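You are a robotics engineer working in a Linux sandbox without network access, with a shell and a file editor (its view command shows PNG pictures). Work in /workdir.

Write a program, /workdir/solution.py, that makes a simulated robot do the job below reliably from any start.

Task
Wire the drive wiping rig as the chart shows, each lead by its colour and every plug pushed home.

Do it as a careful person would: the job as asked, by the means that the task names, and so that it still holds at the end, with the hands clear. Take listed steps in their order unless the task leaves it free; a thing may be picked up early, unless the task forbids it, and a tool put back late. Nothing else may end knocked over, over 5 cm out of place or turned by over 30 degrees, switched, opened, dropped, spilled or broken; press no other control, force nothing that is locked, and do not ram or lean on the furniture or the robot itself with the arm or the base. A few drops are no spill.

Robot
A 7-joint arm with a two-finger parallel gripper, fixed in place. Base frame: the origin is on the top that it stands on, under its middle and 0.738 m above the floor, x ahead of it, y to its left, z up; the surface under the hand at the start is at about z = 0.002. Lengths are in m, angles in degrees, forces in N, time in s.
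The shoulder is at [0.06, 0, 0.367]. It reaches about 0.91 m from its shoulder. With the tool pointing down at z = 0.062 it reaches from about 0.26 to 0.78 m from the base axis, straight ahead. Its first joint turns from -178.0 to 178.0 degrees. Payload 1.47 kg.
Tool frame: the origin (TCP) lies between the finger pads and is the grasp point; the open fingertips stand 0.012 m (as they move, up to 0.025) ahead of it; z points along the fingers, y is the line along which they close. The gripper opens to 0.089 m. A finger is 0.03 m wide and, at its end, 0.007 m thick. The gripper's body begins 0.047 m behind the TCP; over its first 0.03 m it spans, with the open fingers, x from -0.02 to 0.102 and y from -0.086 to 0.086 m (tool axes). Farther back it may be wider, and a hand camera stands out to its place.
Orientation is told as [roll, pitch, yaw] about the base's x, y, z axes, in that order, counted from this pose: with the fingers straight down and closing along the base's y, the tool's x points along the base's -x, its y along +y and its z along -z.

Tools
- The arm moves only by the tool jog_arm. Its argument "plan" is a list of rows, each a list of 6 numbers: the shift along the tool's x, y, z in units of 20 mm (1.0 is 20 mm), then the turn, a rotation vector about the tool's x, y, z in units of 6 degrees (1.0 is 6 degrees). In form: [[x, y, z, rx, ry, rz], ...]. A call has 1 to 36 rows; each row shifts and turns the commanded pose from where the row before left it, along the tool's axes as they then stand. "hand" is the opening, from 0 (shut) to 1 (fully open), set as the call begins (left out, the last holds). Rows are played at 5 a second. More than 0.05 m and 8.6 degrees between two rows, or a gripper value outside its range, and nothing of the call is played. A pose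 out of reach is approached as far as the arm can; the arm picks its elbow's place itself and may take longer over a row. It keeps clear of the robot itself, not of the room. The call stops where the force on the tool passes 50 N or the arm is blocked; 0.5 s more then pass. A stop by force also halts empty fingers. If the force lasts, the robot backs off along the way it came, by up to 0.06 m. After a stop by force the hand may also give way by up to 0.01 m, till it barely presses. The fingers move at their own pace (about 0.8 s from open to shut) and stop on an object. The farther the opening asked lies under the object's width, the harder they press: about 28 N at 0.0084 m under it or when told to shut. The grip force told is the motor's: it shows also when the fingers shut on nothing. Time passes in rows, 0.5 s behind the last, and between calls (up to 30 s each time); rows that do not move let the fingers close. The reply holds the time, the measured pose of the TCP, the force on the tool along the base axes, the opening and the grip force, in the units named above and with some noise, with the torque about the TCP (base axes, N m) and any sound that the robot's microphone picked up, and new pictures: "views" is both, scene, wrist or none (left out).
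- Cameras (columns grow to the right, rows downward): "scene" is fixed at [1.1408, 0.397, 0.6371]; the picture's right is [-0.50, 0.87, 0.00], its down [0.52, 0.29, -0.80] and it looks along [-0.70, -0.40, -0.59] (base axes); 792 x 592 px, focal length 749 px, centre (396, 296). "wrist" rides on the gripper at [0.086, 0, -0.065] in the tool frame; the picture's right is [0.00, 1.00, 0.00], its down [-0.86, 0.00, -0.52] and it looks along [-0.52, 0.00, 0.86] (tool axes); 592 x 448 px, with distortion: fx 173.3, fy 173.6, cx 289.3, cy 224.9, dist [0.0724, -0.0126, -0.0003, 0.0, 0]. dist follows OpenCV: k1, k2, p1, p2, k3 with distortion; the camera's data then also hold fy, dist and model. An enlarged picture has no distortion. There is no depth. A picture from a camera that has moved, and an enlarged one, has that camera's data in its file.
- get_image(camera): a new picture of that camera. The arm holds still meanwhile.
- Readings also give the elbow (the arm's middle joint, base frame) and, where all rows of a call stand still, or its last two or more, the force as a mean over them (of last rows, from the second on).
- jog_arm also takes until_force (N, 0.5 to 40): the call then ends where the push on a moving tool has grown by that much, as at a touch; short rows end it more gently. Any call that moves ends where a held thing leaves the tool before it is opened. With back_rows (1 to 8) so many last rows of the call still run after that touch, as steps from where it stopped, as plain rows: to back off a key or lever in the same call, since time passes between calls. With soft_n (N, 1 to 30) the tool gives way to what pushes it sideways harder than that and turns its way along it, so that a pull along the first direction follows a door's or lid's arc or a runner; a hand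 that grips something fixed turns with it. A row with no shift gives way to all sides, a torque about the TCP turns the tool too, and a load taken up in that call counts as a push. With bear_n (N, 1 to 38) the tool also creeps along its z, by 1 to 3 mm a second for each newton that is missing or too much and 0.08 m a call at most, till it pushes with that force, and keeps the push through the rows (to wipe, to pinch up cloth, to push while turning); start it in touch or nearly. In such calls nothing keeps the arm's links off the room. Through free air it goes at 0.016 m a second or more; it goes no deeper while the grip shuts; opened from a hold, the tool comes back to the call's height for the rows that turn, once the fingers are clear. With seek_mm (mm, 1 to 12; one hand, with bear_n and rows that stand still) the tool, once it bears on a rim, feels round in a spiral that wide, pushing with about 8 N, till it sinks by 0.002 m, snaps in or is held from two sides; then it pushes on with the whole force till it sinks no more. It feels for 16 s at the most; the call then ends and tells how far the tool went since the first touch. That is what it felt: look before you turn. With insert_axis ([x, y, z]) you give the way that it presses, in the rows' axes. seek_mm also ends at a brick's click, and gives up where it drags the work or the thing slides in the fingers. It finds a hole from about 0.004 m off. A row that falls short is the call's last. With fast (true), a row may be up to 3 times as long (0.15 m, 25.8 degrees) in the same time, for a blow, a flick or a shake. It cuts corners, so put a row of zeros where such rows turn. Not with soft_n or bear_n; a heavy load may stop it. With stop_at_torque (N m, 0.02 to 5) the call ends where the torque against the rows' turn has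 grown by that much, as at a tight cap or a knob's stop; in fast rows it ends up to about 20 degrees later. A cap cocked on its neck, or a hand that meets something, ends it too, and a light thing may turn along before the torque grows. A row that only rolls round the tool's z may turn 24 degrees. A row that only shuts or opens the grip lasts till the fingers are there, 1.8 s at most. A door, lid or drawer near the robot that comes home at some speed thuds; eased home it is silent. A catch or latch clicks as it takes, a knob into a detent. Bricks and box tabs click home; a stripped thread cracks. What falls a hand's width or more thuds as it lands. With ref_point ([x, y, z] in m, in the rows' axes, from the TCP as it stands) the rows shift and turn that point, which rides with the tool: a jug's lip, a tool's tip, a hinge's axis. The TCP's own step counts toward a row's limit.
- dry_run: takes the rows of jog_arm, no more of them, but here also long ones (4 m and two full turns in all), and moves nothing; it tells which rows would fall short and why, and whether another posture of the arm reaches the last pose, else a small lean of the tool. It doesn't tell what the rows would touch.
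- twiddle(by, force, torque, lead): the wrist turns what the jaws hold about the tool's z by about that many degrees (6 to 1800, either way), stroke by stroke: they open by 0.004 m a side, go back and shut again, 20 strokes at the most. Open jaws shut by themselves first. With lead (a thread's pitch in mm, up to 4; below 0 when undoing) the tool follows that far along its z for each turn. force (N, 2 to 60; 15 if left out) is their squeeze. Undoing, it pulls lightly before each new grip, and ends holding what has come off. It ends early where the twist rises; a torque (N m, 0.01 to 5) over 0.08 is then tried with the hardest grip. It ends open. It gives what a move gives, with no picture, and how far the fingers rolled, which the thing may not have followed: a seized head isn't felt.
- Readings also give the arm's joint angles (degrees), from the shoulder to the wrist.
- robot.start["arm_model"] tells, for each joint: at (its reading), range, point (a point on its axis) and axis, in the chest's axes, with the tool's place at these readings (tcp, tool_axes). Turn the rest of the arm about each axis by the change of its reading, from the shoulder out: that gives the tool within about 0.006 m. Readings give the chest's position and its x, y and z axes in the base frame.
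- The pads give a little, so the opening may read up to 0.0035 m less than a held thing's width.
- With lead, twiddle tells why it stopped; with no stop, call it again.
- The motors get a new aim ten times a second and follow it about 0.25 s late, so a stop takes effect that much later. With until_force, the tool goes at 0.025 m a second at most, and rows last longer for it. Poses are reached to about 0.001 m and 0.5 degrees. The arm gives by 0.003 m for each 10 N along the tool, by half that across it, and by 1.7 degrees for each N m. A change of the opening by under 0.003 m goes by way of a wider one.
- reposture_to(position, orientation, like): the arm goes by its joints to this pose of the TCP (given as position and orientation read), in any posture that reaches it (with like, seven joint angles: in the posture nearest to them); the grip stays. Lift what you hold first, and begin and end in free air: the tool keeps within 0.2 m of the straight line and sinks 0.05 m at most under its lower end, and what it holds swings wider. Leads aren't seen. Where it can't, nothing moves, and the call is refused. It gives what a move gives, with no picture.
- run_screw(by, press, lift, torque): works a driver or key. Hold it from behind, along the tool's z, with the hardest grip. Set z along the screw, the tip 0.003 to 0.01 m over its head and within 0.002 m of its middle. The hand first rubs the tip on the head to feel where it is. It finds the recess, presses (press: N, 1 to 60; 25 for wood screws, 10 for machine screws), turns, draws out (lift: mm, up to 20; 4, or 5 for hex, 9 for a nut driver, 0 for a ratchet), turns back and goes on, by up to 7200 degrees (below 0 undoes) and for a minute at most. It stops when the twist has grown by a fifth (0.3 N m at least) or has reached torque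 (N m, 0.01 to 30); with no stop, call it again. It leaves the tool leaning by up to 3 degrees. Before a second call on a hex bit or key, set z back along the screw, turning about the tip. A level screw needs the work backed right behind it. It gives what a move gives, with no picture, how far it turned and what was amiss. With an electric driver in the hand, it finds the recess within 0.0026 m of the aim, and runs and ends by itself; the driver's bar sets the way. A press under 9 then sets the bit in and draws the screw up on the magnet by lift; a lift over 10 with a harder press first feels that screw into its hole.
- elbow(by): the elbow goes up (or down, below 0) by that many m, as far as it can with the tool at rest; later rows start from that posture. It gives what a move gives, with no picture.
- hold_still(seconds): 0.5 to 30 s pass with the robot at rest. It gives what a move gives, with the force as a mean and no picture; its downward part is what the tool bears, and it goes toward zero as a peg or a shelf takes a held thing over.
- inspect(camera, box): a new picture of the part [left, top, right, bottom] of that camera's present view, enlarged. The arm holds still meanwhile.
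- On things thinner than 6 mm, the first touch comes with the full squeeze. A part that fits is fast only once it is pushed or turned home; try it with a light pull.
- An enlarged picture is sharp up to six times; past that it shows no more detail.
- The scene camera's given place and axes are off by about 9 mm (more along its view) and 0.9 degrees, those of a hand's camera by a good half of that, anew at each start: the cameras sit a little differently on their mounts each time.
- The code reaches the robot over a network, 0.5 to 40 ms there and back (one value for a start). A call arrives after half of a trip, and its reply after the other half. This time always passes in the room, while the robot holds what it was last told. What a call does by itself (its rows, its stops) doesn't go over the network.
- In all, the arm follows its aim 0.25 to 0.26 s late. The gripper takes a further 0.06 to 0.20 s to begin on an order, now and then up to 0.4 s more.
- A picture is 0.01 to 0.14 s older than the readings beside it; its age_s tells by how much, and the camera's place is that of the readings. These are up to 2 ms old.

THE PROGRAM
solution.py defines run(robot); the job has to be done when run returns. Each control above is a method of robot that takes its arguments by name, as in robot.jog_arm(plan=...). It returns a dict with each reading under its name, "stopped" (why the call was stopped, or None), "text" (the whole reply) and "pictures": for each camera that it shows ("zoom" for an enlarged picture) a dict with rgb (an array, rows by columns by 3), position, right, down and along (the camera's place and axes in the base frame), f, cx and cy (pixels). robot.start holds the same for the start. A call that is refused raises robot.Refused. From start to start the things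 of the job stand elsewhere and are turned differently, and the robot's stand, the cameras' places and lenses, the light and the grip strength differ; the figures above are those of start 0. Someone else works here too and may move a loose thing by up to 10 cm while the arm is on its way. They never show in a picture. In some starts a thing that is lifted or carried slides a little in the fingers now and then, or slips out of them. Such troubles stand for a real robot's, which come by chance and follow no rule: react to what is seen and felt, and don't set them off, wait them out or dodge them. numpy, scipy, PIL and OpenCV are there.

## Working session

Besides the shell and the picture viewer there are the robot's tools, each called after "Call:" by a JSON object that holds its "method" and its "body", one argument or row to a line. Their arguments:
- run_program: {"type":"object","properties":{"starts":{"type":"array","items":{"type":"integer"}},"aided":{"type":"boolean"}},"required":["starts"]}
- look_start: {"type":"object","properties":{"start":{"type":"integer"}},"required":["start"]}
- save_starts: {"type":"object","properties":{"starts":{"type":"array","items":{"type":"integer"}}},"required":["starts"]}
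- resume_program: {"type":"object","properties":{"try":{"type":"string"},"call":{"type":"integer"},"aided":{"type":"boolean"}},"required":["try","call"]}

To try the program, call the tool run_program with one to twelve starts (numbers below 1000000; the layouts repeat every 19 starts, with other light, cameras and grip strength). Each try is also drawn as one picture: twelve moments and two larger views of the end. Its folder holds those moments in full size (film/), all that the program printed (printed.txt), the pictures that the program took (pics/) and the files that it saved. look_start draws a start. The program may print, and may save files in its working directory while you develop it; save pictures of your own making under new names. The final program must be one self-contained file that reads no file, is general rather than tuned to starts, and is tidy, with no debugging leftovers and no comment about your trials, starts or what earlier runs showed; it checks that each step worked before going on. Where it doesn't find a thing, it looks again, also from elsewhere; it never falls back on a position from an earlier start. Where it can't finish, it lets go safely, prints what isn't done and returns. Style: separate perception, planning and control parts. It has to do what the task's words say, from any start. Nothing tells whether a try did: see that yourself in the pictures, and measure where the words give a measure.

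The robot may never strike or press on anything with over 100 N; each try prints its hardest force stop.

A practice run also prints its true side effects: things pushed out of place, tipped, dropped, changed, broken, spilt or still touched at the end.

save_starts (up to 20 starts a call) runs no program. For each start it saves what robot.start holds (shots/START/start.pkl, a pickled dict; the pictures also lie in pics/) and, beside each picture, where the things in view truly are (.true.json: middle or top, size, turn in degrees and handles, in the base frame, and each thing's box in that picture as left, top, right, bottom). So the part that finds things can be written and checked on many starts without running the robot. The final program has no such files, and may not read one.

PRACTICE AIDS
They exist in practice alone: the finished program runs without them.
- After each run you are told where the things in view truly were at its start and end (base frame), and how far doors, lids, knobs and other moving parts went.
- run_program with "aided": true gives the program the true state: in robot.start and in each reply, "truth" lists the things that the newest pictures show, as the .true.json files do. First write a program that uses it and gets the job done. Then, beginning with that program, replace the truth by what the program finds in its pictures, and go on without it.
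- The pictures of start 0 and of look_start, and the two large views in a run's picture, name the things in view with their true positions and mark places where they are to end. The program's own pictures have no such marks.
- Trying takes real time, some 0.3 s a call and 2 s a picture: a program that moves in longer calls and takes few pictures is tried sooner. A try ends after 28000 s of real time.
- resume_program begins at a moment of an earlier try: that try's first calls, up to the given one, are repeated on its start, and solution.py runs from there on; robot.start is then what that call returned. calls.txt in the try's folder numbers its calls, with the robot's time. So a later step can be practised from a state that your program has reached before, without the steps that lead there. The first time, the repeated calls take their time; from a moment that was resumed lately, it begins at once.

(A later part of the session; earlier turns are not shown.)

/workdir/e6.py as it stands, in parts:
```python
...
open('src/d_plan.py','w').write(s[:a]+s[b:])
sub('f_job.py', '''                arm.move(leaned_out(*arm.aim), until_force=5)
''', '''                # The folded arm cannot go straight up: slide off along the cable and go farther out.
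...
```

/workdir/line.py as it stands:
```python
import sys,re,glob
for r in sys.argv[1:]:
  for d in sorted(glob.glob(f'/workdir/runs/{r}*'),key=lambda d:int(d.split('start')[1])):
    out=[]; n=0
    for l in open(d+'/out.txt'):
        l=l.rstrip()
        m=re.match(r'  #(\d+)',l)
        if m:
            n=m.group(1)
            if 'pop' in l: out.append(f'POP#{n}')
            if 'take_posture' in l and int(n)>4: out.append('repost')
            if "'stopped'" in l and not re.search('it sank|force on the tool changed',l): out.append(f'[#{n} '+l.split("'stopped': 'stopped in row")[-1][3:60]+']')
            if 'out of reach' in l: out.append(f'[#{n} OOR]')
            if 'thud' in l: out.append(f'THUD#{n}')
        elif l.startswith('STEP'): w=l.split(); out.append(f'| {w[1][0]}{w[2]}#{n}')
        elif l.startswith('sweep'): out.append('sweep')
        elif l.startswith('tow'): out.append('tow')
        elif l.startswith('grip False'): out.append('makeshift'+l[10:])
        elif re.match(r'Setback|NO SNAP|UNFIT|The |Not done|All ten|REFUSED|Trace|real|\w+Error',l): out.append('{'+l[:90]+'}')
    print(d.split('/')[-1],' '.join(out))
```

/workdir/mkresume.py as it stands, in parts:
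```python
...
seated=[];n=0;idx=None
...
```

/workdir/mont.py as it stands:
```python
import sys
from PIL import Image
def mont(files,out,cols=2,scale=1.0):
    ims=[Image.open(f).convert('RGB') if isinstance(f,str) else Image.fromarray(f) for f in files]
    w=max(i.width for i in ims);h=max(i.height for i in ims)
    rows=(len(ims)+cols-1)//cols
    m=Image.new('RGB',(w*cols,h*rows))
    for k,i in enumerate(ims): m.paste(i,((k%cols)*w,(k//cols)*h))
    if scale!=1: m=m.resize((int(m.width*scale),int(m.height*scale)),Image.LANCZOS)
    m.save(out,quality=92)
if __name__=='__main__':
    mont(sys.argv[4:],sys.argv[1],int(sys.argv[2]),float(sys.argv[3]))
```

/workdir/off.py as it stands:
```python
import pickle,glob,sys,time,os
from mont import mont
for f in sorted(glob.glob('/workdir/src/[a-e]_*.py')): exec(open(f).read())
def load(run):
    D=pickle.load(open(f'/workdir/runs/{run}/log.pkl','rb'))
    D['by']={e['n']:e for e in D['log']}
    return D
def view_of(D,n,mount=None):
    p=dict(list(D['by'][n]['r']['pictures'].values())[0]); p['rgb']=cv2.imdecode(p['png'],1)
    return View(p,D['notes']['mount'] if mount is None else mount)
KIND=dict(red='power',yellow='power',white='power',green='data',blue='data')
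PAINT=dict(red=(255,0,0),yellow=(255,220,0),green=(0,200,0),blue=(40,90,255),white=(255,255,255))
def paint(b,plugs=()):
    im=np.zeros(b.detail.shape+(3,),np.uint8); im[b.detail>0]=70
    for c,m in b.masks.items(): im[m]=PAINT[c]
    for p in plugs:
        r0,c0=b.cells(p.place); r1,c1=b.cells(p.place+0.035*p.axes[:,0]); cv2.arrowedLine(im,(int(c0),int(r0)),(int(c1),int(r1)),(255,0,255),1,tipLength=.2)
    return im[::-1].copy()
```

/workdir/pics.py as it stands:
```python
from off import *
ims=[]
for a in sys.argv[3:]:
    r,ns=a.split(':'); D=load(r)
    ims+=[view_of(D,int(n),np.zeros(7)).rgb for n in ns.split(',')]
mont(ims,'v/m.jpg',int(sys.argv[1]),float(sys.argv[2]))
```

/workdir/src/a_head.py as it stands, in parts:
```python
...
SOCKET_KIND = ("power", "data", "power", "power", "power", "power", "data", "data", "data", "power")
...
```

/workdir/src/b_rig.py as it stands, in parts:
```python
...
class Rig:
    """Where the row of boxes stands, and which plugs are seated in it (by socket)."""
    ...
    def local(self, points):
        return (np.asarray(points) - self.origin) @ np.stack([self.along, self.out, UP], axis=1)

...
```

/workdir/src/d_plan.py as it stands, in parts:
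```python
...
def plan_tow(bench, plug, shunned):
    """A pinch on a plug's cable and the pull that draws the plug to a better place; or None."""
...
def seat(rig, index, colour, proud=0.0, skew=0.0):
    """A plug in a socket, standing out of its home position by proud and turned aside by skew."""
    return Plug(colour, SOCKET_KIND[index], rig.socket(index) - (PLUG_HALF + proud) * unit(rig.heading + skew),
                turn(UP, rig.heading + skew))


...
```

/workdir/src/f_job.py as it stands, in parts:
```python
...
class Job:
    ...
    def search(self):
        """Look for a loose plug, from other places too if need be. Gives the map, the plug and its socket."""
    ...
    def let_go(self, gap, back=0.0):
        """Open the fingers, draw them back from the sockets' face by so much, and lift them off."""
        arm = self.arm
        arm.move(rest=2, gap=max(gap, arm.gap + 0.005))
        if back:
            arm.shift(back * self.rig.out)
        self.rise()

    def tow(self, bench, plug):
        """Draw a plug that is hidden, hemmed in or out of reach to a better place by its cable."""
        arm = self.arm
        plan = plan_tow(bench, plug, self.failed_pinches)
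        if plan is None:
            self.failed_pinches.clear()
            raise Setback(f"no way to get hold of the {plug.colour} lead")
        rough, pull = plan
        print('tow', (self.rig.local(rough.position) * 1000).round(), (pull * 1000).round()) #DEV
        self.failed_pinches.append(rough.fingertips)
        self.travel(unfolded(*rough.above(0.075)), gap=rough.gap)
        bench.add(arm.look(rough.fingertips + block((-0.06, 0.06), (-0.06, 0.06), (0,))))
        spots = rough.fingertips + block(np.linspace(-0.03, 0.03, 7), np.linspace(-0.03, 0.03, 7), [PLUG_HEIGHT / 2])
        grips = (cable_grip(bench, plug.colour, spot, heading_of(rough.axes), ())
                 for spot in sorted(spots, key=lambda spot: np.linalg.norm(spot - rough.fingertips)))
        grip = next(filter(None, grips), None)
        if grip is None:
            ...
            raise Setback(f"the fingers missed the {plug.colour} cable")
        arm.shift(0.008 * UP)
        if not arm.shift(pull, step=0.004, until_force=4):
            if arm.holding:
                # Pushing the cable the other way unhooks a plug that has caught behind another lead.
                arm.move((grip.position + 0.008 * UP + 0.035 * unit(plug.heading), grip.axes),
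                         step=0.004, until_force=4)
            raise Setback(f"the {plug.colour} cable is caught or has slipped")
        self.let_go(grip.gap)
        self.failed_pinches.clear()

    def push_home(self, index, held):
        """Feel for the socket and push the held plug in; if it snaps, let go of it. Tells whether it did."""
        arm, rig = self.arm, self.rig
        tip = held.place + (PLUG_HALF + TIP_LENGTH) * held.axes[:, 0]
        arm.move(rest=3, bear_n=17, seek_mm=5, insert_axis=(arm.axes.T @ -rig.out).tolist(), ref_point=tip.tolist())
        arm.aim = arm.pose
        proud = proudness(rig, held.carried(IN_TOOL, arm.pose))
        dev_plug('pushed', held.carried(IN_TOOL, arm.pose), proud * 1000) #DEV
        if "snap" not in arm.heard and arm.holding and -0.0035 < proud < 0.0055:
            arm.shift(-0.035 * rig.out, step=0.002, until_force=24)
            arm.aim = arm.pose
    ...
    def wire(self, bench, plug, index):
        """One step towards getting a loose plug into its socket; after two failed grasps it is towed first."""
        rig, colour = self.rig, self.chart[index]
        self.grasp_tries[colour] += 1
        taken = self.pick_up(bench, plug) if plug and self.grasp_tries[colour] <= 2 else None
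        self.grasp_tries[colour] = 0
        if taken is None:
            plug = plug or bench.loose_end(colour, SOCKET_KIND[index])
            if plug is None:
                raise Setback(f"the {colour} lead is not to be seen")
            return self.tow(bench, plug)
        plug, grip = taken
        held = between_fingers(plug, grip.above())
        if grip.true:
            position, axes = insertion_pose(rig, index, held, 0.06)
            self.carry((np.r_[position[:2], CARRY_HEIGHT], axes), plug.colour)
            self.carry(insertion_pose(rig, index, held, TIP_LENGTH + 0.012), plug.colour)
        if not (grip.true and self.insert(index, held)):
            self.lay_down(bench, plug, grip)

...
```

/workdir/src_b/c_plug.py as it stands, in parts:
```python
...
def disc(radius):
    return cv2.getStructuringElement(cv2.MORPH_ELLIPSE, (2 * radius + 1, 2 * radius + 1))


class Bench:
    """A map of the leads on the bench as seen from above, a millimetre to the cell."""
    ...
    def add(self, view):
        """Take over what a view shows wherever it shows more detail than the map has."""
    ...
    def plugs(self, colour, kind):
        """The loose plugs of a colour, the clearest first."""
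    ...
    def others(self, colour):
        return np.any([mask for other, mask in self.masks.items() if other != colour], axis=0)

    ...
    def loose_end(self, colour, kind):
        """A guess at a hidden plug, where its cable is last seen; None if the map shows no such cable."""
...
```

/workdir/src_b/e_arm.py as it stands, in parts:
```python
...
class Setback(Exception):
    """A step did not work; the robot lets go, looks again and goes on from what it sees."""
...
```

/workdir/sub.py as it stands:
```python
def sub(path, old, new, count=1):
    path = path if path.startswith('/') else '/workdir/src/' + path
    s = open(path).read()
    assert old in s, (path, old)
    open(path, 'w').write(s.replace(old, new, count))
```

View /workdir/v/m.jpg

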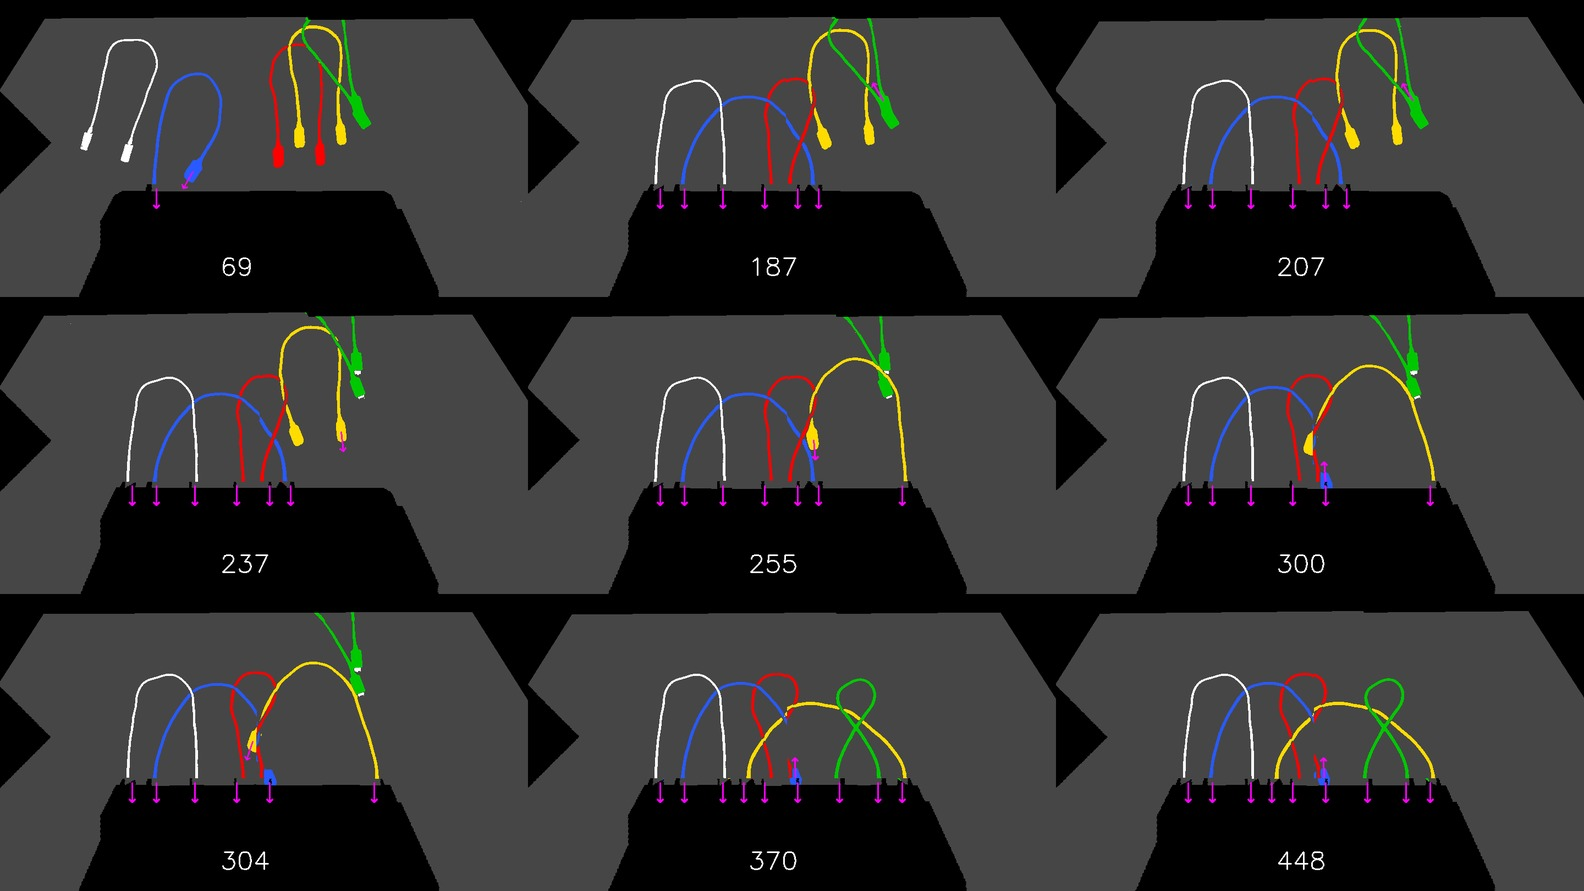

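```bash
cd /workdir && python3 pics.py 3 0.85 028_start760220:257,261,263,275,446,448; sed -n 175,320p src/c_plug.py
```

```text
    def _open_to(self, view):
        """Cells that the view shows, and no box, seated plug, stand or gripper in front of them."""
        hidden = np.zeros(view.rgb.shape[:2], np.uint8)
        solids = [plug.corners(0.003) for plug in self.rig.seated.values()]
        solids += [self.rig.corners((-ROW_HALF - 0.003, ROW_HALF + 0.003), (-0.2, 0.003), (0, BOX_TOP + 0.002)),
                   block(*zip(STAND_LOW, STAND_HIGH)), *view.fingers]
        for solid in solids:
            cv2.fillConvexPoly(hidden, cv2.convexHull(np.int32(view.project(solid))), 1)
        pixels = np.float32(view.project(self.points))
        hidden = cv2.remap(hidden, pixels[..., 0], pixels[..., 1], cv2.INTER_NEAREST)
        above_gripper = pixels[..., 1] < view.centre[1] + 1.1 * view.focal[1]
        return view.shows(self.points, 1) & (hidden == 0) & above_gripper

    def add(self, view):
        """Take over what a view shows wherever it shows more detail than the map has."""
        known = self._open_to(view)
        ground = known & self.on_mat if (known & self.on_mat).sum() > 500 else known
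        if not ground.any():
            return
        rgb = np.float32(view.sample(self.points))
        mat = np.median(rgb[ground], axis=0) + 1
        rgb *= (mat.mean() / mat) ** 0.7
        found = hue_masks(np.minimum(rgb, 255))
        level = np.where(known, rgb.min(axis=-1), 255).astype(np.float32)
        around = cv2.morphologyEx(cv2.morphologyEx(level, cv2.MORPH_OPEN, np.ones((27, 27), np.uint8)),
                                  cv2.MORPH_CLOSE, np.ones((61, 61), np.uint8))
        pale = (level > 1.45 * np.maximum(around, 0.9 * mat.min())) & (level > 0.72 * rgb.max(axis=-1))
        detail = known * view.focal[0] / np.linalg.norm(self.points - view.position, axis=-1)
        better = detail > self.detail
        self.detail[better] = detail[better]
        self.seen_from[better] = view.position
        for colour, mask in found.items():
            # Glare bleaches the middle of a plug's top.
            mask = mask | (pale & (cv2.morphologyEx(np.uint8(mask & known), cv2.MORPH_CLOSE, disc(6)) > 0)
                           & (colour_strength(rgb, colour) > 25))
            pale &= ~mask
            self.masks[colour][better] = mask[better]
        self.masks["white"][better] = pale[better]

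    def plugs(self, colour, kind):
        """The loose plugs of a colour, the clearest first."""
        mine = np.float32(self.masks[colour])
        evidence = np.maximum(mine, np.float32(0.5) * (self.others(colour) | (self.detail == 0)))
        bulk = cv2.GaussianBlur(mine, (0, 0), 6)
        y, x = np.abs(np.mgrid[-15:16, -44:33][0]), np.mgrid[-15:16, -44:33][1]
        half = PLUG_WIDTH[kind] * 500
        parts = (((np.abs(x) <= 16) & (y <= half - 0.5), 1.0),
                 ((x < -18) & (y <= np.where(x > -26, 3, 1)), 0.3),
                 ((np.abs(x) <= 16) & (y > half + 1), -0.5),
                 ((x < -18) & (x > -30) & (y > 5) & (y < 10), -0.2),
                 ((x > 17) & (y < 10), -0.4))
        pattern = np.float32(sum(weight * part / part.sum() for part, weight in parts))
        found = []
        while bulk.max() > 0.45 and len(found) < 12:
            row, column = np.unravel_index(bulk.argmax(), bulk.shape)
            cv2.circle(bulk, (int(column), int(row)), 14, 0, -1)
            best = (-1.0, None)
            for angle in np.radians(np.arange(0, 360, 4)):
                spin = turn(UP, angle)[:2, :2]
                warp = np.column_stack([spin, np.array([column, row]) - spin @ [56, 21]])
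                patch = cv2.warpAffine(evidence, warp, (101, 43), flags=cv2.INTER_LINEAR | cv2.WARP_INVERSE_MAP)
                _, score, _, corner = cv2.minMaxLoc(cv2.matchTemplate(patch, pattern, cv2.TM_CCORR))
                if score > best[0]:
                    s, d = self.LOW + warp @ [corner[0] + 44, corner[1] + 15, 1] / 1000
                    best = (score, Plug(colour, kind, self.rig.point(s, d, self.points[0, 0, 2]),
                                        turn(UP, self.rig.params[2] + angle)))
            found.append(best)
        plugs = []
        for score, plug in sorted(found, key=lambda item: -item[0]):
            if score > 0.75 and not any(other.covers(plug.place, 0.006) for other in plugs):
                plug.score = score #DEV
                plugs.append(plug)
        return plugs

    def others(self, colour):
        return np.any([mask for other, mask in self.masks.items() if other != colour], axis=0)

    def has(self, plug):
        """Whether the map shows a plug's own colour where that plug is."""
        return self.masks[plug.colour][plug.covers(self.points, -0.002)].mean() > 0.3

    def crosses(self, upper, lower):
        """Whether one lead lies over another, as it then cuts that one's line."""
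        line = cv2.morphologyEx(np.uint8(self.masks[lower]), cv2.MORPH_OPEN, disc(1))
        pieces = np.float32(ndimage.label(line, np.ones((3, 3)))[0])
        between = cv2.dilate(pieces, disc(5)) > cv2.erode(np.where(line, pieces, np.float32(np.inf)), disc(5))
        return (between & self.masks[upper]).sum() > 5

    def clutter(self, place, radius):
        """The leads round a place: map points, lines of sight to them, colours, and which are of a plug's body."""
        row, column = self.cells(place)
        reach = round(radius * 1000)
        window = np.s_[max(row - reach, 0):row + reach, max(column - reach, 0):column + reach]
        parts = []
        for colour, mask in self.masks.items():
            mask = cv2.morphologyEx(np.uint8(mask[window]), cv2.MORPH_OPEN, disc(1))
            bulky = cv2.morphologyEx(mask, cv2.MORPH_OPEN, disc(5))[mask > 0] > 0
            points = self.points[window][mask > 0]
            sights = self.seen_from[window][mask > 0] - points
            parts.append((points, sights / sights[:, 2:], np.full(len(points), colour), bulky))
        return [np.concatenate(part) for part in zip(*parts)]

    def cable_at(self, colour, place):
        """The middle and the bearing of the straight piece of cable nearest to a place, or None."""
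        cable = self.points[self.masks[colour]]
        if not len(cable) or np.linalg.norm(cable - place, axis=1).min() > 0.015:
            return None
        place = cable[np.linalg.norm(cable - place, axis=1).argmin()]
        piece = cable[np.linalg.norm(cable - place, axis=1) < 0.016]
        if len(piece) < 40:
            return None
        spreads, ways = np.linalg.eigh(np.cov(piece[:, :2].T))
        if spreads[0] > 0.0024 ** 2 or spreads[1] < 0.007 ** 2:
            return None
        return piece.mean(axis=0), np.arctan2(ways[1, 1], ways[0, 1])

    def follow(self, colour, start):
        """Places along a lead's cable from a start on it, as (length so far, place)."""
        seen = self.masks[colour]
        path = cv2.dilate(np.uint8(seen), disc(5))
        reached = np.zeros_like(path)
        row, column = self.cells(start)
        cv2.circle(reached, (int(column), int(row)), 6, 1, -1)
        places = []
        for step in range(1, 221):
            before, reached = reached, cv2.dilate(reached, disc(2)) & path
            if step % 5 == 0:
                front = self.points[(reached > before) & seen]
                if len(front):
                    places.append((step * 0.002, front[len(front) // 2]))
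        return places

    def loose_end(self, colour, kind):
        """A guess at a hidden plug, where its cable is last seen; None if the map shows no such cable."""
        pieces, count = ndimage.label(cv2.dilate(np.uint8(self.masks[colour] & self.on_mat), disc(5)))
        if not count:
            return None
        cable = self.points[pieces == np.bincount(pieces[pieces > 0]).argmax()]
        other_end = (self.rig.anchors(colour) or [self.rig.point(0, 1, 0)])[0]
        places = self.follow(colour, cable[np.linalg.norm(cable - other_end, axis=1).argmin()])
        return Plug(colour, kind, places[-1][1], turn(UP, self.rig.heading)) if places else None
```

View /workdir/v/m.jpg

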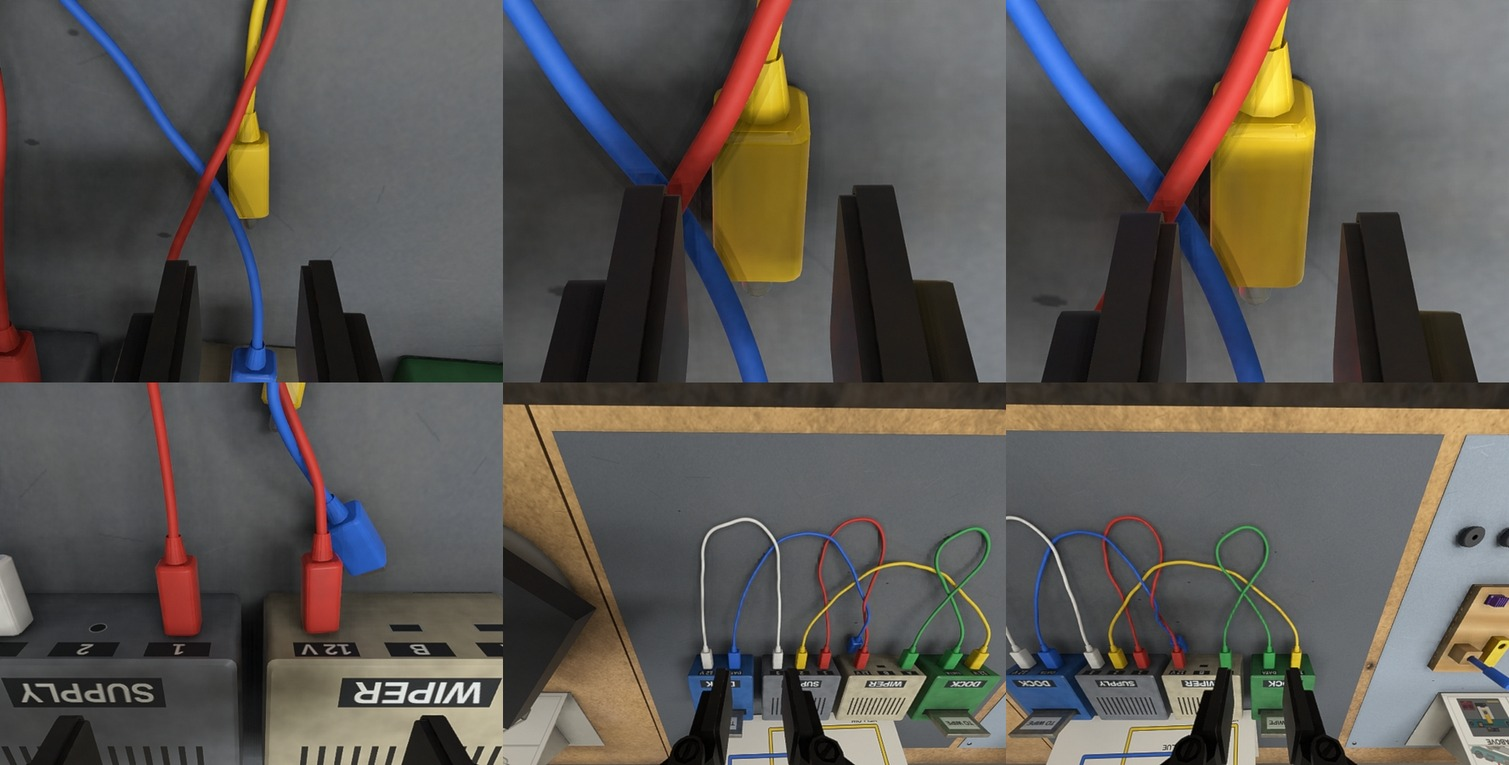

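```bash
cd /workdir && cat > t22.py <<'E'
import re,glob,os,numpy as np
G=[];F=[]
for d in sorted(glob.glob('runs/0[12]*')):
    if not os.path.exists(d+'/out.txt') or int(d[5:8])<11: continue
    L=open(d+'/out.txt').read().split('\n')
    for i,l in enumerate(L):
        if l.startswith('grip True'):
            g=float(l.split()[2]); f=np.array(re.search(r'F\[(.*?)\]',L[i-1]).group(1).split(),float)
            G.append(g); F.append(np.linalg.norm(f))
            dg=g-(15.15 if g<16.6 else 18.1)
            if dg>0.5 or np.linalg.norm(f)>1.8:
                nx=' '.join(L[i+1:i+14])
                print(d[5:],L[i-1].split()[0],g,f,'FORCEstop' if 'stopped' in ' '.join(L[i+1:i+4]) else '', 'pop' if 'pop' in nx else '','NOSNAP' if 'NO SNAP' in nx else '','Setback' if 'Setback' in nx else '')
        if ('travel/carry' in l or ' pick_up/wire' in l) and "'stopped'" in l: print('   STOP',d[5:],re.sub(r' o\[.*?\]','',l)[:175], '| NEXT', L[i+1][:50])
print(len(G),np.percentile(F,[50,90,99]))
E
python3 t22.py
```

```text
011_start29 #89 15.7 [-0.2  0.   0.2]    
   STOP 011_start33   #157 travel/carry t248 p[620.1 -88.2  58. ] F[ 1.   1.2 -0.7] g15.2 j4,-118 {'stopped': 'stopped in row 2: the force on the tool changed by as much as was aske'} | NEXT Setback: the hand was stopped on its way.
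011_start33 #180 18.1 [-0.2 -0.6  2.7]    
012_start4004 #203 17.9 [-0.2 -0.2  2.2]    
012_start7007 #169 18.1 [ 2.  -1.9  1.1]    
012_start7007 #209 15.3 [ 0.4 -0.4  1.8]    
012_start8008 #142 18.1 [0.  0.1 2.4]    
014_start3003 #53 14.8 [ 0.9 -0.4  2.7] FORCEstop   Setback
   STOP 014_start3003   #54 pick_up/wire t412 p[ 381.  -190.6   38.8] F[-0.8  0.1  0.1] g14.8 j9,-67 {'stopped': 'stopped in row 5: the force on the tool changed by as much as was aske'} | NEXT Setback: the white plug is caught or has slipped.
   STOP 015_start57   #93 travel/carry t151 p[230.6  69.2  64.6] F[-0.4  0.3  0.1] g14.7 j31,-5 {'stopped': "stopped in row 3: the arm was blocked (arm near the robot's body); the", 'stops so far | NEXT Setback: the hand was stopped on its way.
015_start61 #45 15.0 [-0.8  0.   2.5]    
015_start62 #273 19.1 [-0.2  0.2  0.3]    
   STOP 015_start62   #295 pick_up/wire t478 p[693.1  19.8  35.3] F[ 0.2 -2.2  0. ] g17.9 j16,-79 {'stopped': 'stopped in row 5: the force on the tool changed by as much as was aske'} | NEXT Setback: the green plug is caught or has slipped.
015_start63 #100 18.9 [ 0.   0.1 -0.1]    Setback
   STOP 017_start190320   #184 travel/carry t680 p[532.9 103.7  85.9] F[-2.2 -3.3 -0.3] g15.1 j-33,-103 {'stopped': 'stopped in row 4: the force on the tool changed by as much as was aske'} | NEXT Setback: the hand was stopped on its way.
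   STOP 017_start190320   #277 pick_up/wire t848 p[465.3 147.6  40. ] F[ 0.8 -2.6  0.5] g23.2 j-2,-80 {'stopped': 'stopped in row 13: the force on the tool changed by as much as was ask'} | NEXT   #278 travel/carry t855 p[546.3 132.5  85.2] o[6.
   STOP 017_start190320   #278 travel/carry t855 p[546.3 132.5  85.2] F[-3.3 -3.9  0. ] g23.2 j-1,-80 {'stopped': 'stopped in row 6: the force on the tool changed by as much as was aske'} | NEXT Setback: the hand was stopped on its way.
   STOP 017_start190320   #328 travel/carry t944 p[550.5 107.6  84.6] F[-2.8 -1.3 -0.9] g15.3 j5,-19 {'stopped': 'stopped in row 14: the force on the tool changed by as much as was ask'} | NEXT Setback: the hand was stopped on its way.
   STOP 021_start190320   #16 pick_up/wire t491 p[458.1 138.7  38.1] F[-0.2 -1.3 -0.3] g23.2 j-23,-62 {'stopped': 'stopped in row 13: the force on the tool changed by as much as was ask'} | NEXT   #17 travel/carry t498 p[437.  112.9  48. ] o[-27
022_start380020 #211 14.9 [-0.3  0.6  3.4]    
022_start380080 #110 14.9 [-1.2  0.2  3.1]    
022_start380100 #91 18.1 [-0.4  0.   2. ]    
022_start380100 #209 18.7 [-0.1 -0.   0.3]    
   STOP 022_start380100   #241 pick_up/wire t386 p[697.   10.   37.1] F[-0.1 -1.5  0.2] g18.2 j14,-81 {'stopped': 'stopped in row 9: the force on the tool changed by as much as was aske'} | NEXT   #242 travel/carry t391 p[633.4 -32.1  87.7] o[-0
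022_start380120 #186 19.1 [-0.2 -0.2 -0.1]    
   STOP 022_start380320   #140 travel/carry t247 p[626.8  -5.5  87.4] F[-0.3  0.2  1. ] g0.0 j18,-97 {'stopped': 'stopped in row 8: the held thing left the tool; the commanded pose is '} | NEXT Setback: the hand was stopped on its way.
022_start380340 #212 18.8 [ 0.  -0.1  0.3]    
   STOP 026_start570179   #175 travel/carry t303 p[261.9  78.6  34.1] F[0.  0.6 0.2] g15.3 j24,-68 {'stopped': 'stopped in row 1: the force on the tool changed by as much as was aske', 'stops so far' | NEXT Setback: the hand was stopped on its way.
026_start570280 #207 18.0 [ 1.4 -0.1  4. ]    
026_start570300 #84 15.8 [ 0.  -0.1  0.7]    
027_start760079 #167 18.0 [-0.5 -0.1  2.2]    
027_start760160 #185 18.1 [ 0.2 -1.6  1. ]    
028_start760100 #214 17.8 [-0.4 -0.3  1.8]    
028_start760120 #88 15.7 [ 0.4 -0.1  0.2]    
028_start760120 #211 19.2 [-0.3  0.2  0.2]    
028_start760220 #266 16.2 [-2.1 -1.1  2.9] FORCEstop pop  Setback
   STOP 028_start760220   #267 pick_up/wire t459 p[ 404.3 -421.3   39. ] F[-0.3 -0.5 -0.5] g16.2 j22,-86 {'stopped': 'stopped in row 6: the force on the tool changed by as much as was aske'} | NEXT   #268 travel/carry t465 p[ 348.9 -376.6   85.4] o
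   STOP 028_start760220   #268 travel/carry t465 p[ 348.9 -376.6   85.4] F[ 3.1 -7.6 -2.2] g16.2 j14,-66 {'stopped': 'stopped in row 6: the force on the tool changed by as much as was aske', 'heard': | NEXT Setback: the hand was stopped on its way.
028_start760260 #69 14.9 [-0.6  0.7  2.8]    
028_start760280 #201 17.9 [-0.3  0.   2. ]    
891 [0.3        0.72111026 2.42436228]
```

```bash
cd /workdir && cat mkresume.py; cat mkres3.py; cat src/r_resume.py; cat body1.py; cat build.sh; ./seg.sh 028_start760220 362 380 | cut -c1-150; cat > t23.py <<'E'
from off import *
D=load('028_start760220')
rig=Rig(*D['notes']['rig'])
chart=['white','blue','white','yellow','red','red','blue','green','green','yellow']
for i in range(10):
    if i!=6: rig.seated[i]=seat(rig,i,chart[i])
ims=[]
for ns in ((446,),(448,),(446,448)):
    b=Bench(rig)
    for n in ns: b.add(view_of(D,n))
    ps=b.plugs('blue','data'); p=ps[0] if ps else b.loose_end('blue','data')
    pl=plan_tow(b,p,[])
    print(ns,len(ps),rig.local(p.place).round(3),pl and (rig.local(pl[0].position).round(3),(pl[1]@np.stack([rig.along,rig.out],1)).round(3)))
    ims.append(paint(b,[p])[80:480,200:760])
cv2.imwrite('v/m.jpg',np.hstack(ims)[...,::-1])
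E
python3 t23.py
```

```text
import sys,pickle,re,subprocess
run,call=sys.argv[1],int(sys.argv[2]); body=sys.argv[3] if len(sys.argv)>3 else 'job.wire_all()'
N=pickle.load(open(f'runs/{run}/log.pkl','rb'))['notes']
seated=[];n=0;idx=None
for l in open(f'runs/{run}/out.txt'):
    m=re.match(r'  #(\d+)',l)
    if m: n=int(m.group(1))
    if n>call: break
    if l.startswith('STEP'): idx=int(l.split()[2])
    if m and 'snap' in l: seated.append(idx)
open('src/r_resume.py','w').write(f'''
def run(robot):
    robot.start = robot.jog_arm(plan=[[0]*6], views='wrist')
    job = Job(robot); arm = job.arm
    rig = job.rig = Rig(*{N['rig'].tolist()})
    arm.mount = np.array({N['mount'].tolist()}); arm.camera_place = np.array({N['camera_place'].tolist()})
    arm.shut = robot.start['gripper_force'] > 5
    NOTES.update(rig=job.rig.params, mount=job.arm.mount, camera_place=job.arm.camera_place)
    job.chart = ['white','blue','white','yellow','red','red','blue','green','green','yellow']
    for i in {sorted(set(seated))}: rig.seated[i] = seat(rig, i, job.chart[i])
    {body}
    print('All ten' if not job.empty_sockets() else 'Not done', job.empty_sockets())
    job.finish()
''')
print(sorted(set(seated))); subprocess.run(['./build.sh','dev','src/r_resume.py'])
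import sys,subprocess
subprocess.run(['python3','mkresume.py',sys.argv[1],sys.argv[2],'exec('+repr(open(sys.argv[3]).read())+', dict(globals(), **locals())); return'])

def run(robot):
    robot.start = robot.jog_arm(plan=[[0]*6], views='wrist')
    job = Job(robot); arm = job.arm
    rig = job.rig = Rig(*[0.4764577413541167, -0.06283397381290798, -0.0017522058075655255, 0.037725188019738176])
    arm.mount = np.array([-0.0034053610317867464, -0.0012425284232856426, -0.00888859086797637, 0.0010716270675103618, 0.0096190364986387, 0.002444196814573467, -0.0012086246352660188]); arm.camera_place = np.array([0.08530000000000001, -0.00040000000000001146, -0.06370000000000003])
    arm.shut = robot.start['gripper_force'] > 5
    NOTES.update(rig=job.rig.params, mount=job.arm.mount, camera_place=job.arm.camera_place)
    job.chart = ['white','blue','white','yellow','red','red','blue','green','green','yellow']
    for i in [0, 1, 2, 3, 4, 5, 6, 7, 8, 9]: rig.seated[i] = seat(rig, i, job.chart[i])
    exec("o = outward(arm.position); b = -unit(heading_of(arm.axes))\nfor name, legs in dict(o5=[0.005*o], o10=[0.01*o], o20=[0.02*o], o30=[0.03*o], b20=[0.02*b], b45=[0.045*b], b45o30=[0.045*b, 0.03*o], b45o10=[0.045*b, 0.01*o], d10=[-0.01*UP], d10o5=[-0.01*UP, 0.005*o]).items():\n    rows = [np.r_[arm.axes.T @ leg / 0.02, 0, 0, 0].tolist() for leg in legs + [0.01 * UP, 0.02 * UP + 0.006 * o, 0.02 * UP+ 0.006 * o, 0.03 * UP]]\n    print(name, robot.dry_run(plan=rows)['text'][:200].replace(chr(10), ' '))\narm.shift(0.045 * b, step=0.004, until_force=5); print(arm.joints)\narm.shift(0.03 * o, step=0.004, until_force=5); print(arm.joints)\njob.rise(); print(arm.joints)\njob.straighten_up()\njob.reseat(0, rig.seated[0]); print(arm.joints)\njob.wire_all()\n", dict(globals(), **locals()));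 return
    print('All ten' if not job.empty_sockets() else 'Not done', job.empty_sockets())
    job.finish()
o = outward(arm.position); b = -unit(heading_of(arm.axes))
for name, legs in dict(o5=[0.005*o], o10=[0.01*o], o20=[0.02*o], o30=[0.03*o], b20=[0.02*b], b45=[0.045*b], b45o30=[0.045*b, 0.03*o], b45o10=[0.045*b, 0.01*o], d10=[-0.01*UP], d10o5=[-0.01*UP, 0.005*o]).items():
    rows = [np.r_[arm.axes.T @ leg / 0.02, 0, 0, 0].tolist() for leg in legs + [0.01 * UP, 0.02 * UP + 0.006 * o, 0.02 * UP+ 0.006 * o, 0.03 * UP]]
    print(name, robot.dry_run(plan=rows)['text'][:200].replace(chr(10), ' '))
arm.shift(0.045 * b, step=0.004, until_force=5); print(arm.joints)
arm.shift(0.03 * o, step=0.004, until_force=5); print(arm.joints)
job.rise(); print(arm.joints)
job.straighten_up()
job.reseat(0, rig.seated[0]); print(arm.joints)
job.wire_all()
#!/bin/bash
cd /workdir
if [ "$1" = final ]; then cat src/[a-f]_*.py | grep -v '#DEV' > solution.py; else cat src/[a-f]_*.py $2 src/z_dev.py > solution.py; fi
python3 -m py_compile solution.py
 #362 settle/insert t605 p[ 439.7 -553.3 56.5] o[-0.1, 0.0, -135.2] F[ 0.7 -0.7 -0.8] g17.8 
 #363 settle/insert t606 p[ 439.7 -553.1 57.8] o[-0.1, 0.0, -135.2] F[ 0.2 -0.3 -0.9] g17.8 
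 #364 push_home/insert t609 p[ 431.7 -562.6 58.5] o[-0.2, 1.2, -134.6] F[4.7 5.2 0.3] g17.8 { 3: SANK; ', 'went': [-0.0045, -0.0052, 0.0003], 'heard':
pushed green [ 429.3 -564.9 38.7] h-135 pitch-1.1 roll-0 a0.78
 #365 let_go/push_home t611 p[ 431.7 -562.6 58.4] o[-0.2, 1.2, -134.6] F[0.3 0.4 0. ] g25.9 
 #366 rise/let_go t612 p[ 431.4 -562.5 87.4] o[-0.2, 1.2, -134.6] F[-0.1 0.3 -0.9] g25.9 
 #367 travel/survey t614 p[ 497.9 -471.3 234.6] o[0.3, 0.1, -135.0] F[0.1 0.4 1.2] g29.9 
 #369 travel/survey t617 p[ 285.7 -261.4 238.9] o[0.0, 0.1, -135.0] F[ 0.3 0.7 -0.3] g29.9 
 costs [('b', 6, (0.19))]
STEP blue 6 [26. 26. 10.] phi -178.0
Setback: no way to get hold of the blue lead.
 #371 travel/survey t618 p[ 288.1 -259.3 235.8] o[-0.1, 0.1, -135.0] F[ 0.7 -0.3 -0.2] g29.9 
 #373 travel/survey t621 p[ 502.3 -469.5 234.7] o[-0.3, -0.1, -135.0] F[-0.3 0. 0.3] g29.9 
 costs [('b', 6, (0.34))]
STEP blue 6 [26. 26. 10.] phi -174.0
Setback: no way to get hold of the blue lead.
 #375 travel/survey t623 p[ 499.2 -471.9 236.9] o[-0.2, 0.0, -135.0] F[ 0.6 0.2 -0.4] g29.9 
 #377 travel/survey t625 p[ 286.3 -261.6 236.5] o[0.3, 0.0, -134.9] F[ 0.1 -0.3 0.5] g29.9 
 costs []
 #379 straighten_up/survey t627 p[ 362.9 -309.9 361.3] o[0.2, 0.0, -135.0] F[-0.4 -0.9 0.4] g29.9 
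 #380 take_posture/straighten_up t629 p[ 362.9 -310.7 359.7] o[0.0, 0.0, -134.9] F[-0.8 0.4 -0.3] g29.9 
(446,) 0 [0.021 0.108 0.01 ] (array([-0.023,  0.171,  0.027]), array([-0.021,  0.077]))
(448,) 0 [0.007 0.047 0.01 ] (array([-0.02 ,  0.159,  0.027]), array([0.004, 0.05 ]))
(446, 448) 0 [0.006 0.13  0.01 ] (array([-0.011,  0.157,  0.027]), array([-0.013,  0.048]))
```

View /workdir/v/m.jpg

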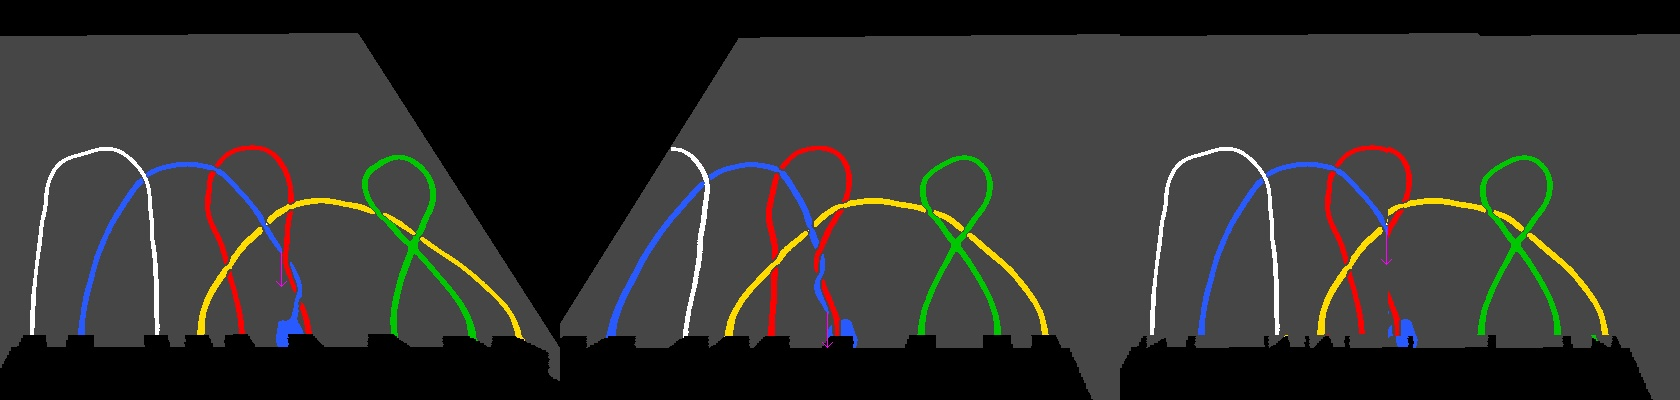

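```bash
cd /workdir && cat > ed.py <<'E'
from sub import sub
sub('c_plug.py','''        """Places along a lead's cable from a start on it, as (length so far, place)."""
        seen = self.masks[colour]
        path = cv2.dilate(np.uint8(seen), disc(5))
''','''        """Places along a lead's cable from a start on it, as (length so far, place); it may run under others."""
        seen = self.masks[colour]
        path = cv2.dilate(np.uint8(seen), disc(5)) | (cv2.dilate(np.uint8(seen), disc(14)) & self.others(colour))
''')
sub('f_job.py','''    def tow(self, bench, plug):
        """Draw a plug that is hidden, hemmed in or out of reach to a better place by its cable."""
        arm = self.arm
        plan = plan_tow(bench, plug, self.failed_pinches)
        if plan is None:
            self.failed_pinches.clear()
            raise Setback(f"no way to get hold of the {plug.colour} lead")
        rough, pull = plan
''','''    def tow(self, bench, plug, rough, pull):
        """Pinch a plug's cable near where a rough grip has it, and draw it along by pull."""
        arm = self.arm
''')
sub('f_job.py','''        self.let_go(grip.gap)
        self.failed_pinches.clear()
''','''        self.let_go(grip.gap)
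        self.failed_pinches.clear()

    def fetch(self, bench, plug, index):
        """Bring a plug that is hidden, hemmed in or out of reach to a better place by its cable."""
        colour = self.chart[index]
        for end in filter(None, (plug, bench.loose_end(colour, SOCKET_KIND[index]))):
            plan = plan_tow(bench, end, self.failed_pinches)
            if plan:
                return self.tow(bench, end, *plan)
        self.failed_pinches.clear()
        raise Setback(f"no way to get hold of the {colour} lead")
''')
sub('f_job.py','''            plug = plug or bench.loose_end(colour, SOCKET_KIND[index])
            if plug is None:
                raise Setback(f"the {colour} lead is not to be seen")
            return self.tow(bench, plug)
''','''            return self.fetch(bench, plug, index)
''')
E
python3 ed.py; python3 t23.py; python3 mkresume.py 028_start760220 366; sed -i 's/for i in \[.*\]: rig.seated/for i in [0,1,2,3,4,5,7,8,9]: rig.seated/' src/r_resume.py; ./build.sh dev src/r_resume.py; sed -n '366,368p' runs/028_start760220/calls.txt | cut -c1-150
```

```text
(446,) 0 [0.037 0.034 0.01 ] (array([-0.01 ,  0.156,  0.027]), array([-0.046,  0.066]))
(448,) 0 [0.025 0.035 0.01 ] (array([-0.02 ,  0.157,  0.027]), array([-0.241,  0.065]))
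(446, 448) 0 [0.006 0.129 0.01 ] (array([-0.011,  0.157,  0.027]), array([-0.013,  0.048]))
[0, 1, 2, 3, 4, 5, 6, 7, 8, 9]
366 611.8 s jog_arm
367 613.9 s jog_arm
368 613.9 s inspect
```

Call:
{"method": "resume_program", "body": {
  "try": "028_start760220",
  "call": 366
}}

```text
start 760220: the program ran to its end; ended at 812 s after 135 calls; force stops 0; side effects: none; picture: runs/029_start760220/film.png
truly, at the start (base frame, m): green data lead middle [0.565, -0.516, 0.005]; green lead plug middle [0.584, -0.647, 0.01], turned 171.0 degrees; green lead plug middle [0.509, -0.636, 0.01], turned 171.0 degrees; yellow power lead middle [0.541, -0.367, 0.006]; yellow lead plug middle [0.485, -0.487, 0.01], turned 138.0 degrees; yellow lead plug middle [0.428, -0.437, 0.01], turned 138.0 degrees; red power lead middle [0.49, -0.366, 0.005]; red lead plug middle [0.432, -0.486, 0.01], turned 138.0 degrees; red lead plug middle [0.376, -0.435, 0.01], turned 138.0 degrees; blue data lead middle [0.365, -0.28, 0.005]; blue lead plug middle [0.246, -0.341, 0.01], turned 100.0 degrees; blue lead plug middle [0.233, -0.266, 0.01], turned 100.0 degrees; white power lead middle [0.279, -0.138, 0.005]; white lead plug middle [0.186, -0.234, 0.01], turned 119.0 degrees; white lead plug middle [0.149, -0.167, 0.01], turned 119.0 degrees; wiring chart middle [0.074, -0.596, 0.135], turned 138.0 degrees
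truly, at the end (base frame, m): green data lead middle [0.476, -0.455, 0.019]; green lead plug middle [0.376, -0.519, 0.038], turned 135.0 degrees; green lead plug middle [0.426, -0.569, 0.038], turned 136.0 degrees; yellow power lead middle [0.428, -0.425, 0.019]; yellow lead plug middle [0.456, -0.6, 0.038], turned 136.0 degrees; yellow lead plug middle [0.253, -0.396, 0.038], turned 134.0 degrees; red power lead middle [0.376, -0.347, 0.015]; red lead plug middle [0.322, -0.465, 0.037], turned 137.0 degrees; red lead plug middle [0.28, -0.423, 0.038], turned 135.0 degrees; blue data lead middle [0.342, -0.325, 0.02]; blue lead plug middle [0.35, -0.492, 0.037], turned 136.0 degrees; blue lead plug middle [0.177, -0.32, 0.038], turned 135.0 degrees; white power lead middle [0.276, -0.242, 0.019]; white lead plug middle [0.226, -0.369, 0.038], turned 136.0 degrees; white lead plug middle [0.145, -0.289, 0.038], turned 135.0 degrees; wiring chart middle [0.074, -0.596, 0.135], turned 138.0 degrees
```

```bash
cd /workdir && python3 line.py 029 | cut -c1-1500; R=runs/029_start760220; python3 mont.py v/m.jpg 4 0.42 $R/map_*.png; grep -v -E 'survey|inspect|sight_seats|^ *costs' $R/out.txt | sed -E 's/ o\[[^]]*\]//; s/ j-?[0-9]+,-?[0-9]+//' | grep -E 'STEP|tow |Setback|stopped|seat [4-6]|grip|sight' | cut -c1-140
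```

```text
029_start760220 | b6#5 tow {Setback: the blue cable is caught or has slipped.} repost tow {The blue plug in socket 2 is seated anew.} POP#52 | b6#69 sweep {Setback: the blue plug has moved.} | b6#80 sweep {Setback: the fingers missed the blue plug.} [#91  the held thing left the tool; the commanded pose is '}] | b6#96 tow | b6#110 sweep {All ten []} {real time 256}
STEP blue 6 [26. 26. 10.] phi -178.0
tow [-76. 197.  27.] [25. 43.  0.]
  #6 travel/tow t622 p[ 377.  -259.7  102.9] F[-1.2 -0.8  0.3] g13.9 
  #8 travel/tow t624 p[ 375.8 -259.1   46.4] F[ 0.2 -0.6  0. ] g13.9 
  #13 tow/fetch t632 p[ 386.8 -244.1   35.6] F[-2.1 -0.5  1.1] g3.6 {'stopped': 'stopped in row 7: the force on the tool changed by as much 
Setback: the blue cable is caught or has slipped.
tow [-10. 159.  27.] [-14.  79.   0.]
  #31 travel/tow t662 p[ 398.2 -333.6  102.2] F[ 0.5 -0.2 -0.6] g14.1 
  #33 travel/tow t663 p[ 397.8 -333.7   45.3] F[-0.1  0.2  0.2] g14.1 
  #39 let_go/tow t675 p[ 385.7 -254.1   35.3] F[ 0.2  0.  -0. ] g13.9 
seat 4 proud 0.0 red [ 282.8 -419.7   38.5] h-134 pitch0.9 roll-0 a0.97
seat 5 proud -0.2 red [ 324.8 -461.9   38.4] h-134 pitch0.7 roll0 a0.94
seat 6 proud 0.0 blue [ 352.1 -488.9   38.4] h-135 pitch0.0 roll0 a0.00
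  #57 push_home/insert t700 p[ 182.7 -313.5   55.1] F[5.3 4.6 0.6] g18.0 {'stopped': 'stopped in row 3: it sank and bears again, or is held 
seat 4 proud -0.2 red [ 282.7 -419.9   38.4] h-134 pitch0.9 roll-1 a0.97
seat 5 proud -0.3 red [ 324.8 -462.1   38.4] h-134 pitch0.6 roll0 a0.94
seat 6 proud 0.0 blue [ 352.1 -488.9   38.4] h-135 pitch0.0 roll0 a0.00
STEP blue 6 [ 1. 63. 10.] phi -10.0
sight blue [ 339.1 -402.8   15.8] h-135 pitch-13.3 roll-42 a0.84
sight blue [ 344.1 -409.8   17.4] h-142 pitch-21.0 roll48 a0.89
Setback: the blue plug has moved.
STEP blue 6 [ 1. 63. 10.] phi -10.0
sight blue [ 339.5 -404.6   15.3] h-139 pitch-11.3 roll-37 a0.97
sight blue [ 339.5 -404.8   15.2] h-140 pitch-10.9 roll-37 a0.94
  #88 grasp/pick_up t741 p[ 343.9 -402.4   41.6] F[ 0.7 -0.1  2.6] g28.2 {'stopped': 'stopped in row 6: the force on the tool changed by as 
Setback: the fingers missed the blue plug.
  #91 let_go/recover t744 p[ 343.  -401.9   42. ] F[ 0.6 -0.2  0.5] g0.0 {'stopped': 'stopped in row 1: the held thing left the tool; the co
STEP blue 6 [ 2. 65. 10.] phi -6.0
tow [-22. 159.  27.] [-9. 49.  0.]
  #97 travel/tow t754 p[ 391.2 -323.7  106. ] F[ 0.7 -0.3  0.3] g14.3 
  #99 travel/tow t756 p[ 390.2 -321.9   44.2] F[-0.2  0.5 -0.5] g14.3 
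  #101 tow/fetch t760 p[ 387.9 -324.9   27.2] F[0.1 0.2 0.4] g14.3 {'stopped': 'stopped in row 7: the force on the tool changed by as much a
  #105 let_go/tow t766 p[ 380.2 -275.9   34.4] F[ 0.   0.  -0.2] g13.7 
STEP blue 6 [ 12. 123.  10.] phi 50.0
sight blue [ 387.1 -374.1   12.5] h-85 pitch-11.5 roll0 a0.84
sight blue [ 387.1 -373.6   12.9] h-84 pitch-13.2 roll-0 a0.86
grip True 18.1
  #125 push_home/insert t800 p[ 361.9 -479.2   56.8] F[ 4.8  6.6 -0.4] g18.1 {'stopped': 'stopped in row 3: it sank and bears again, or is h
seat 4 proud 0.1 red [ 282.7 -419.6   38.5] h-134 pitch0.9 roll-1 a0.96
seat 5 proud 0.8 red [ 324.9 -460.7   38.4] h-132 pitch0.3 roll2 a0.96
seat 6 proud 1.0 blue [ 352.2 -487.7   38.3] h-134 pitch1.9 roll3 a0.96
```

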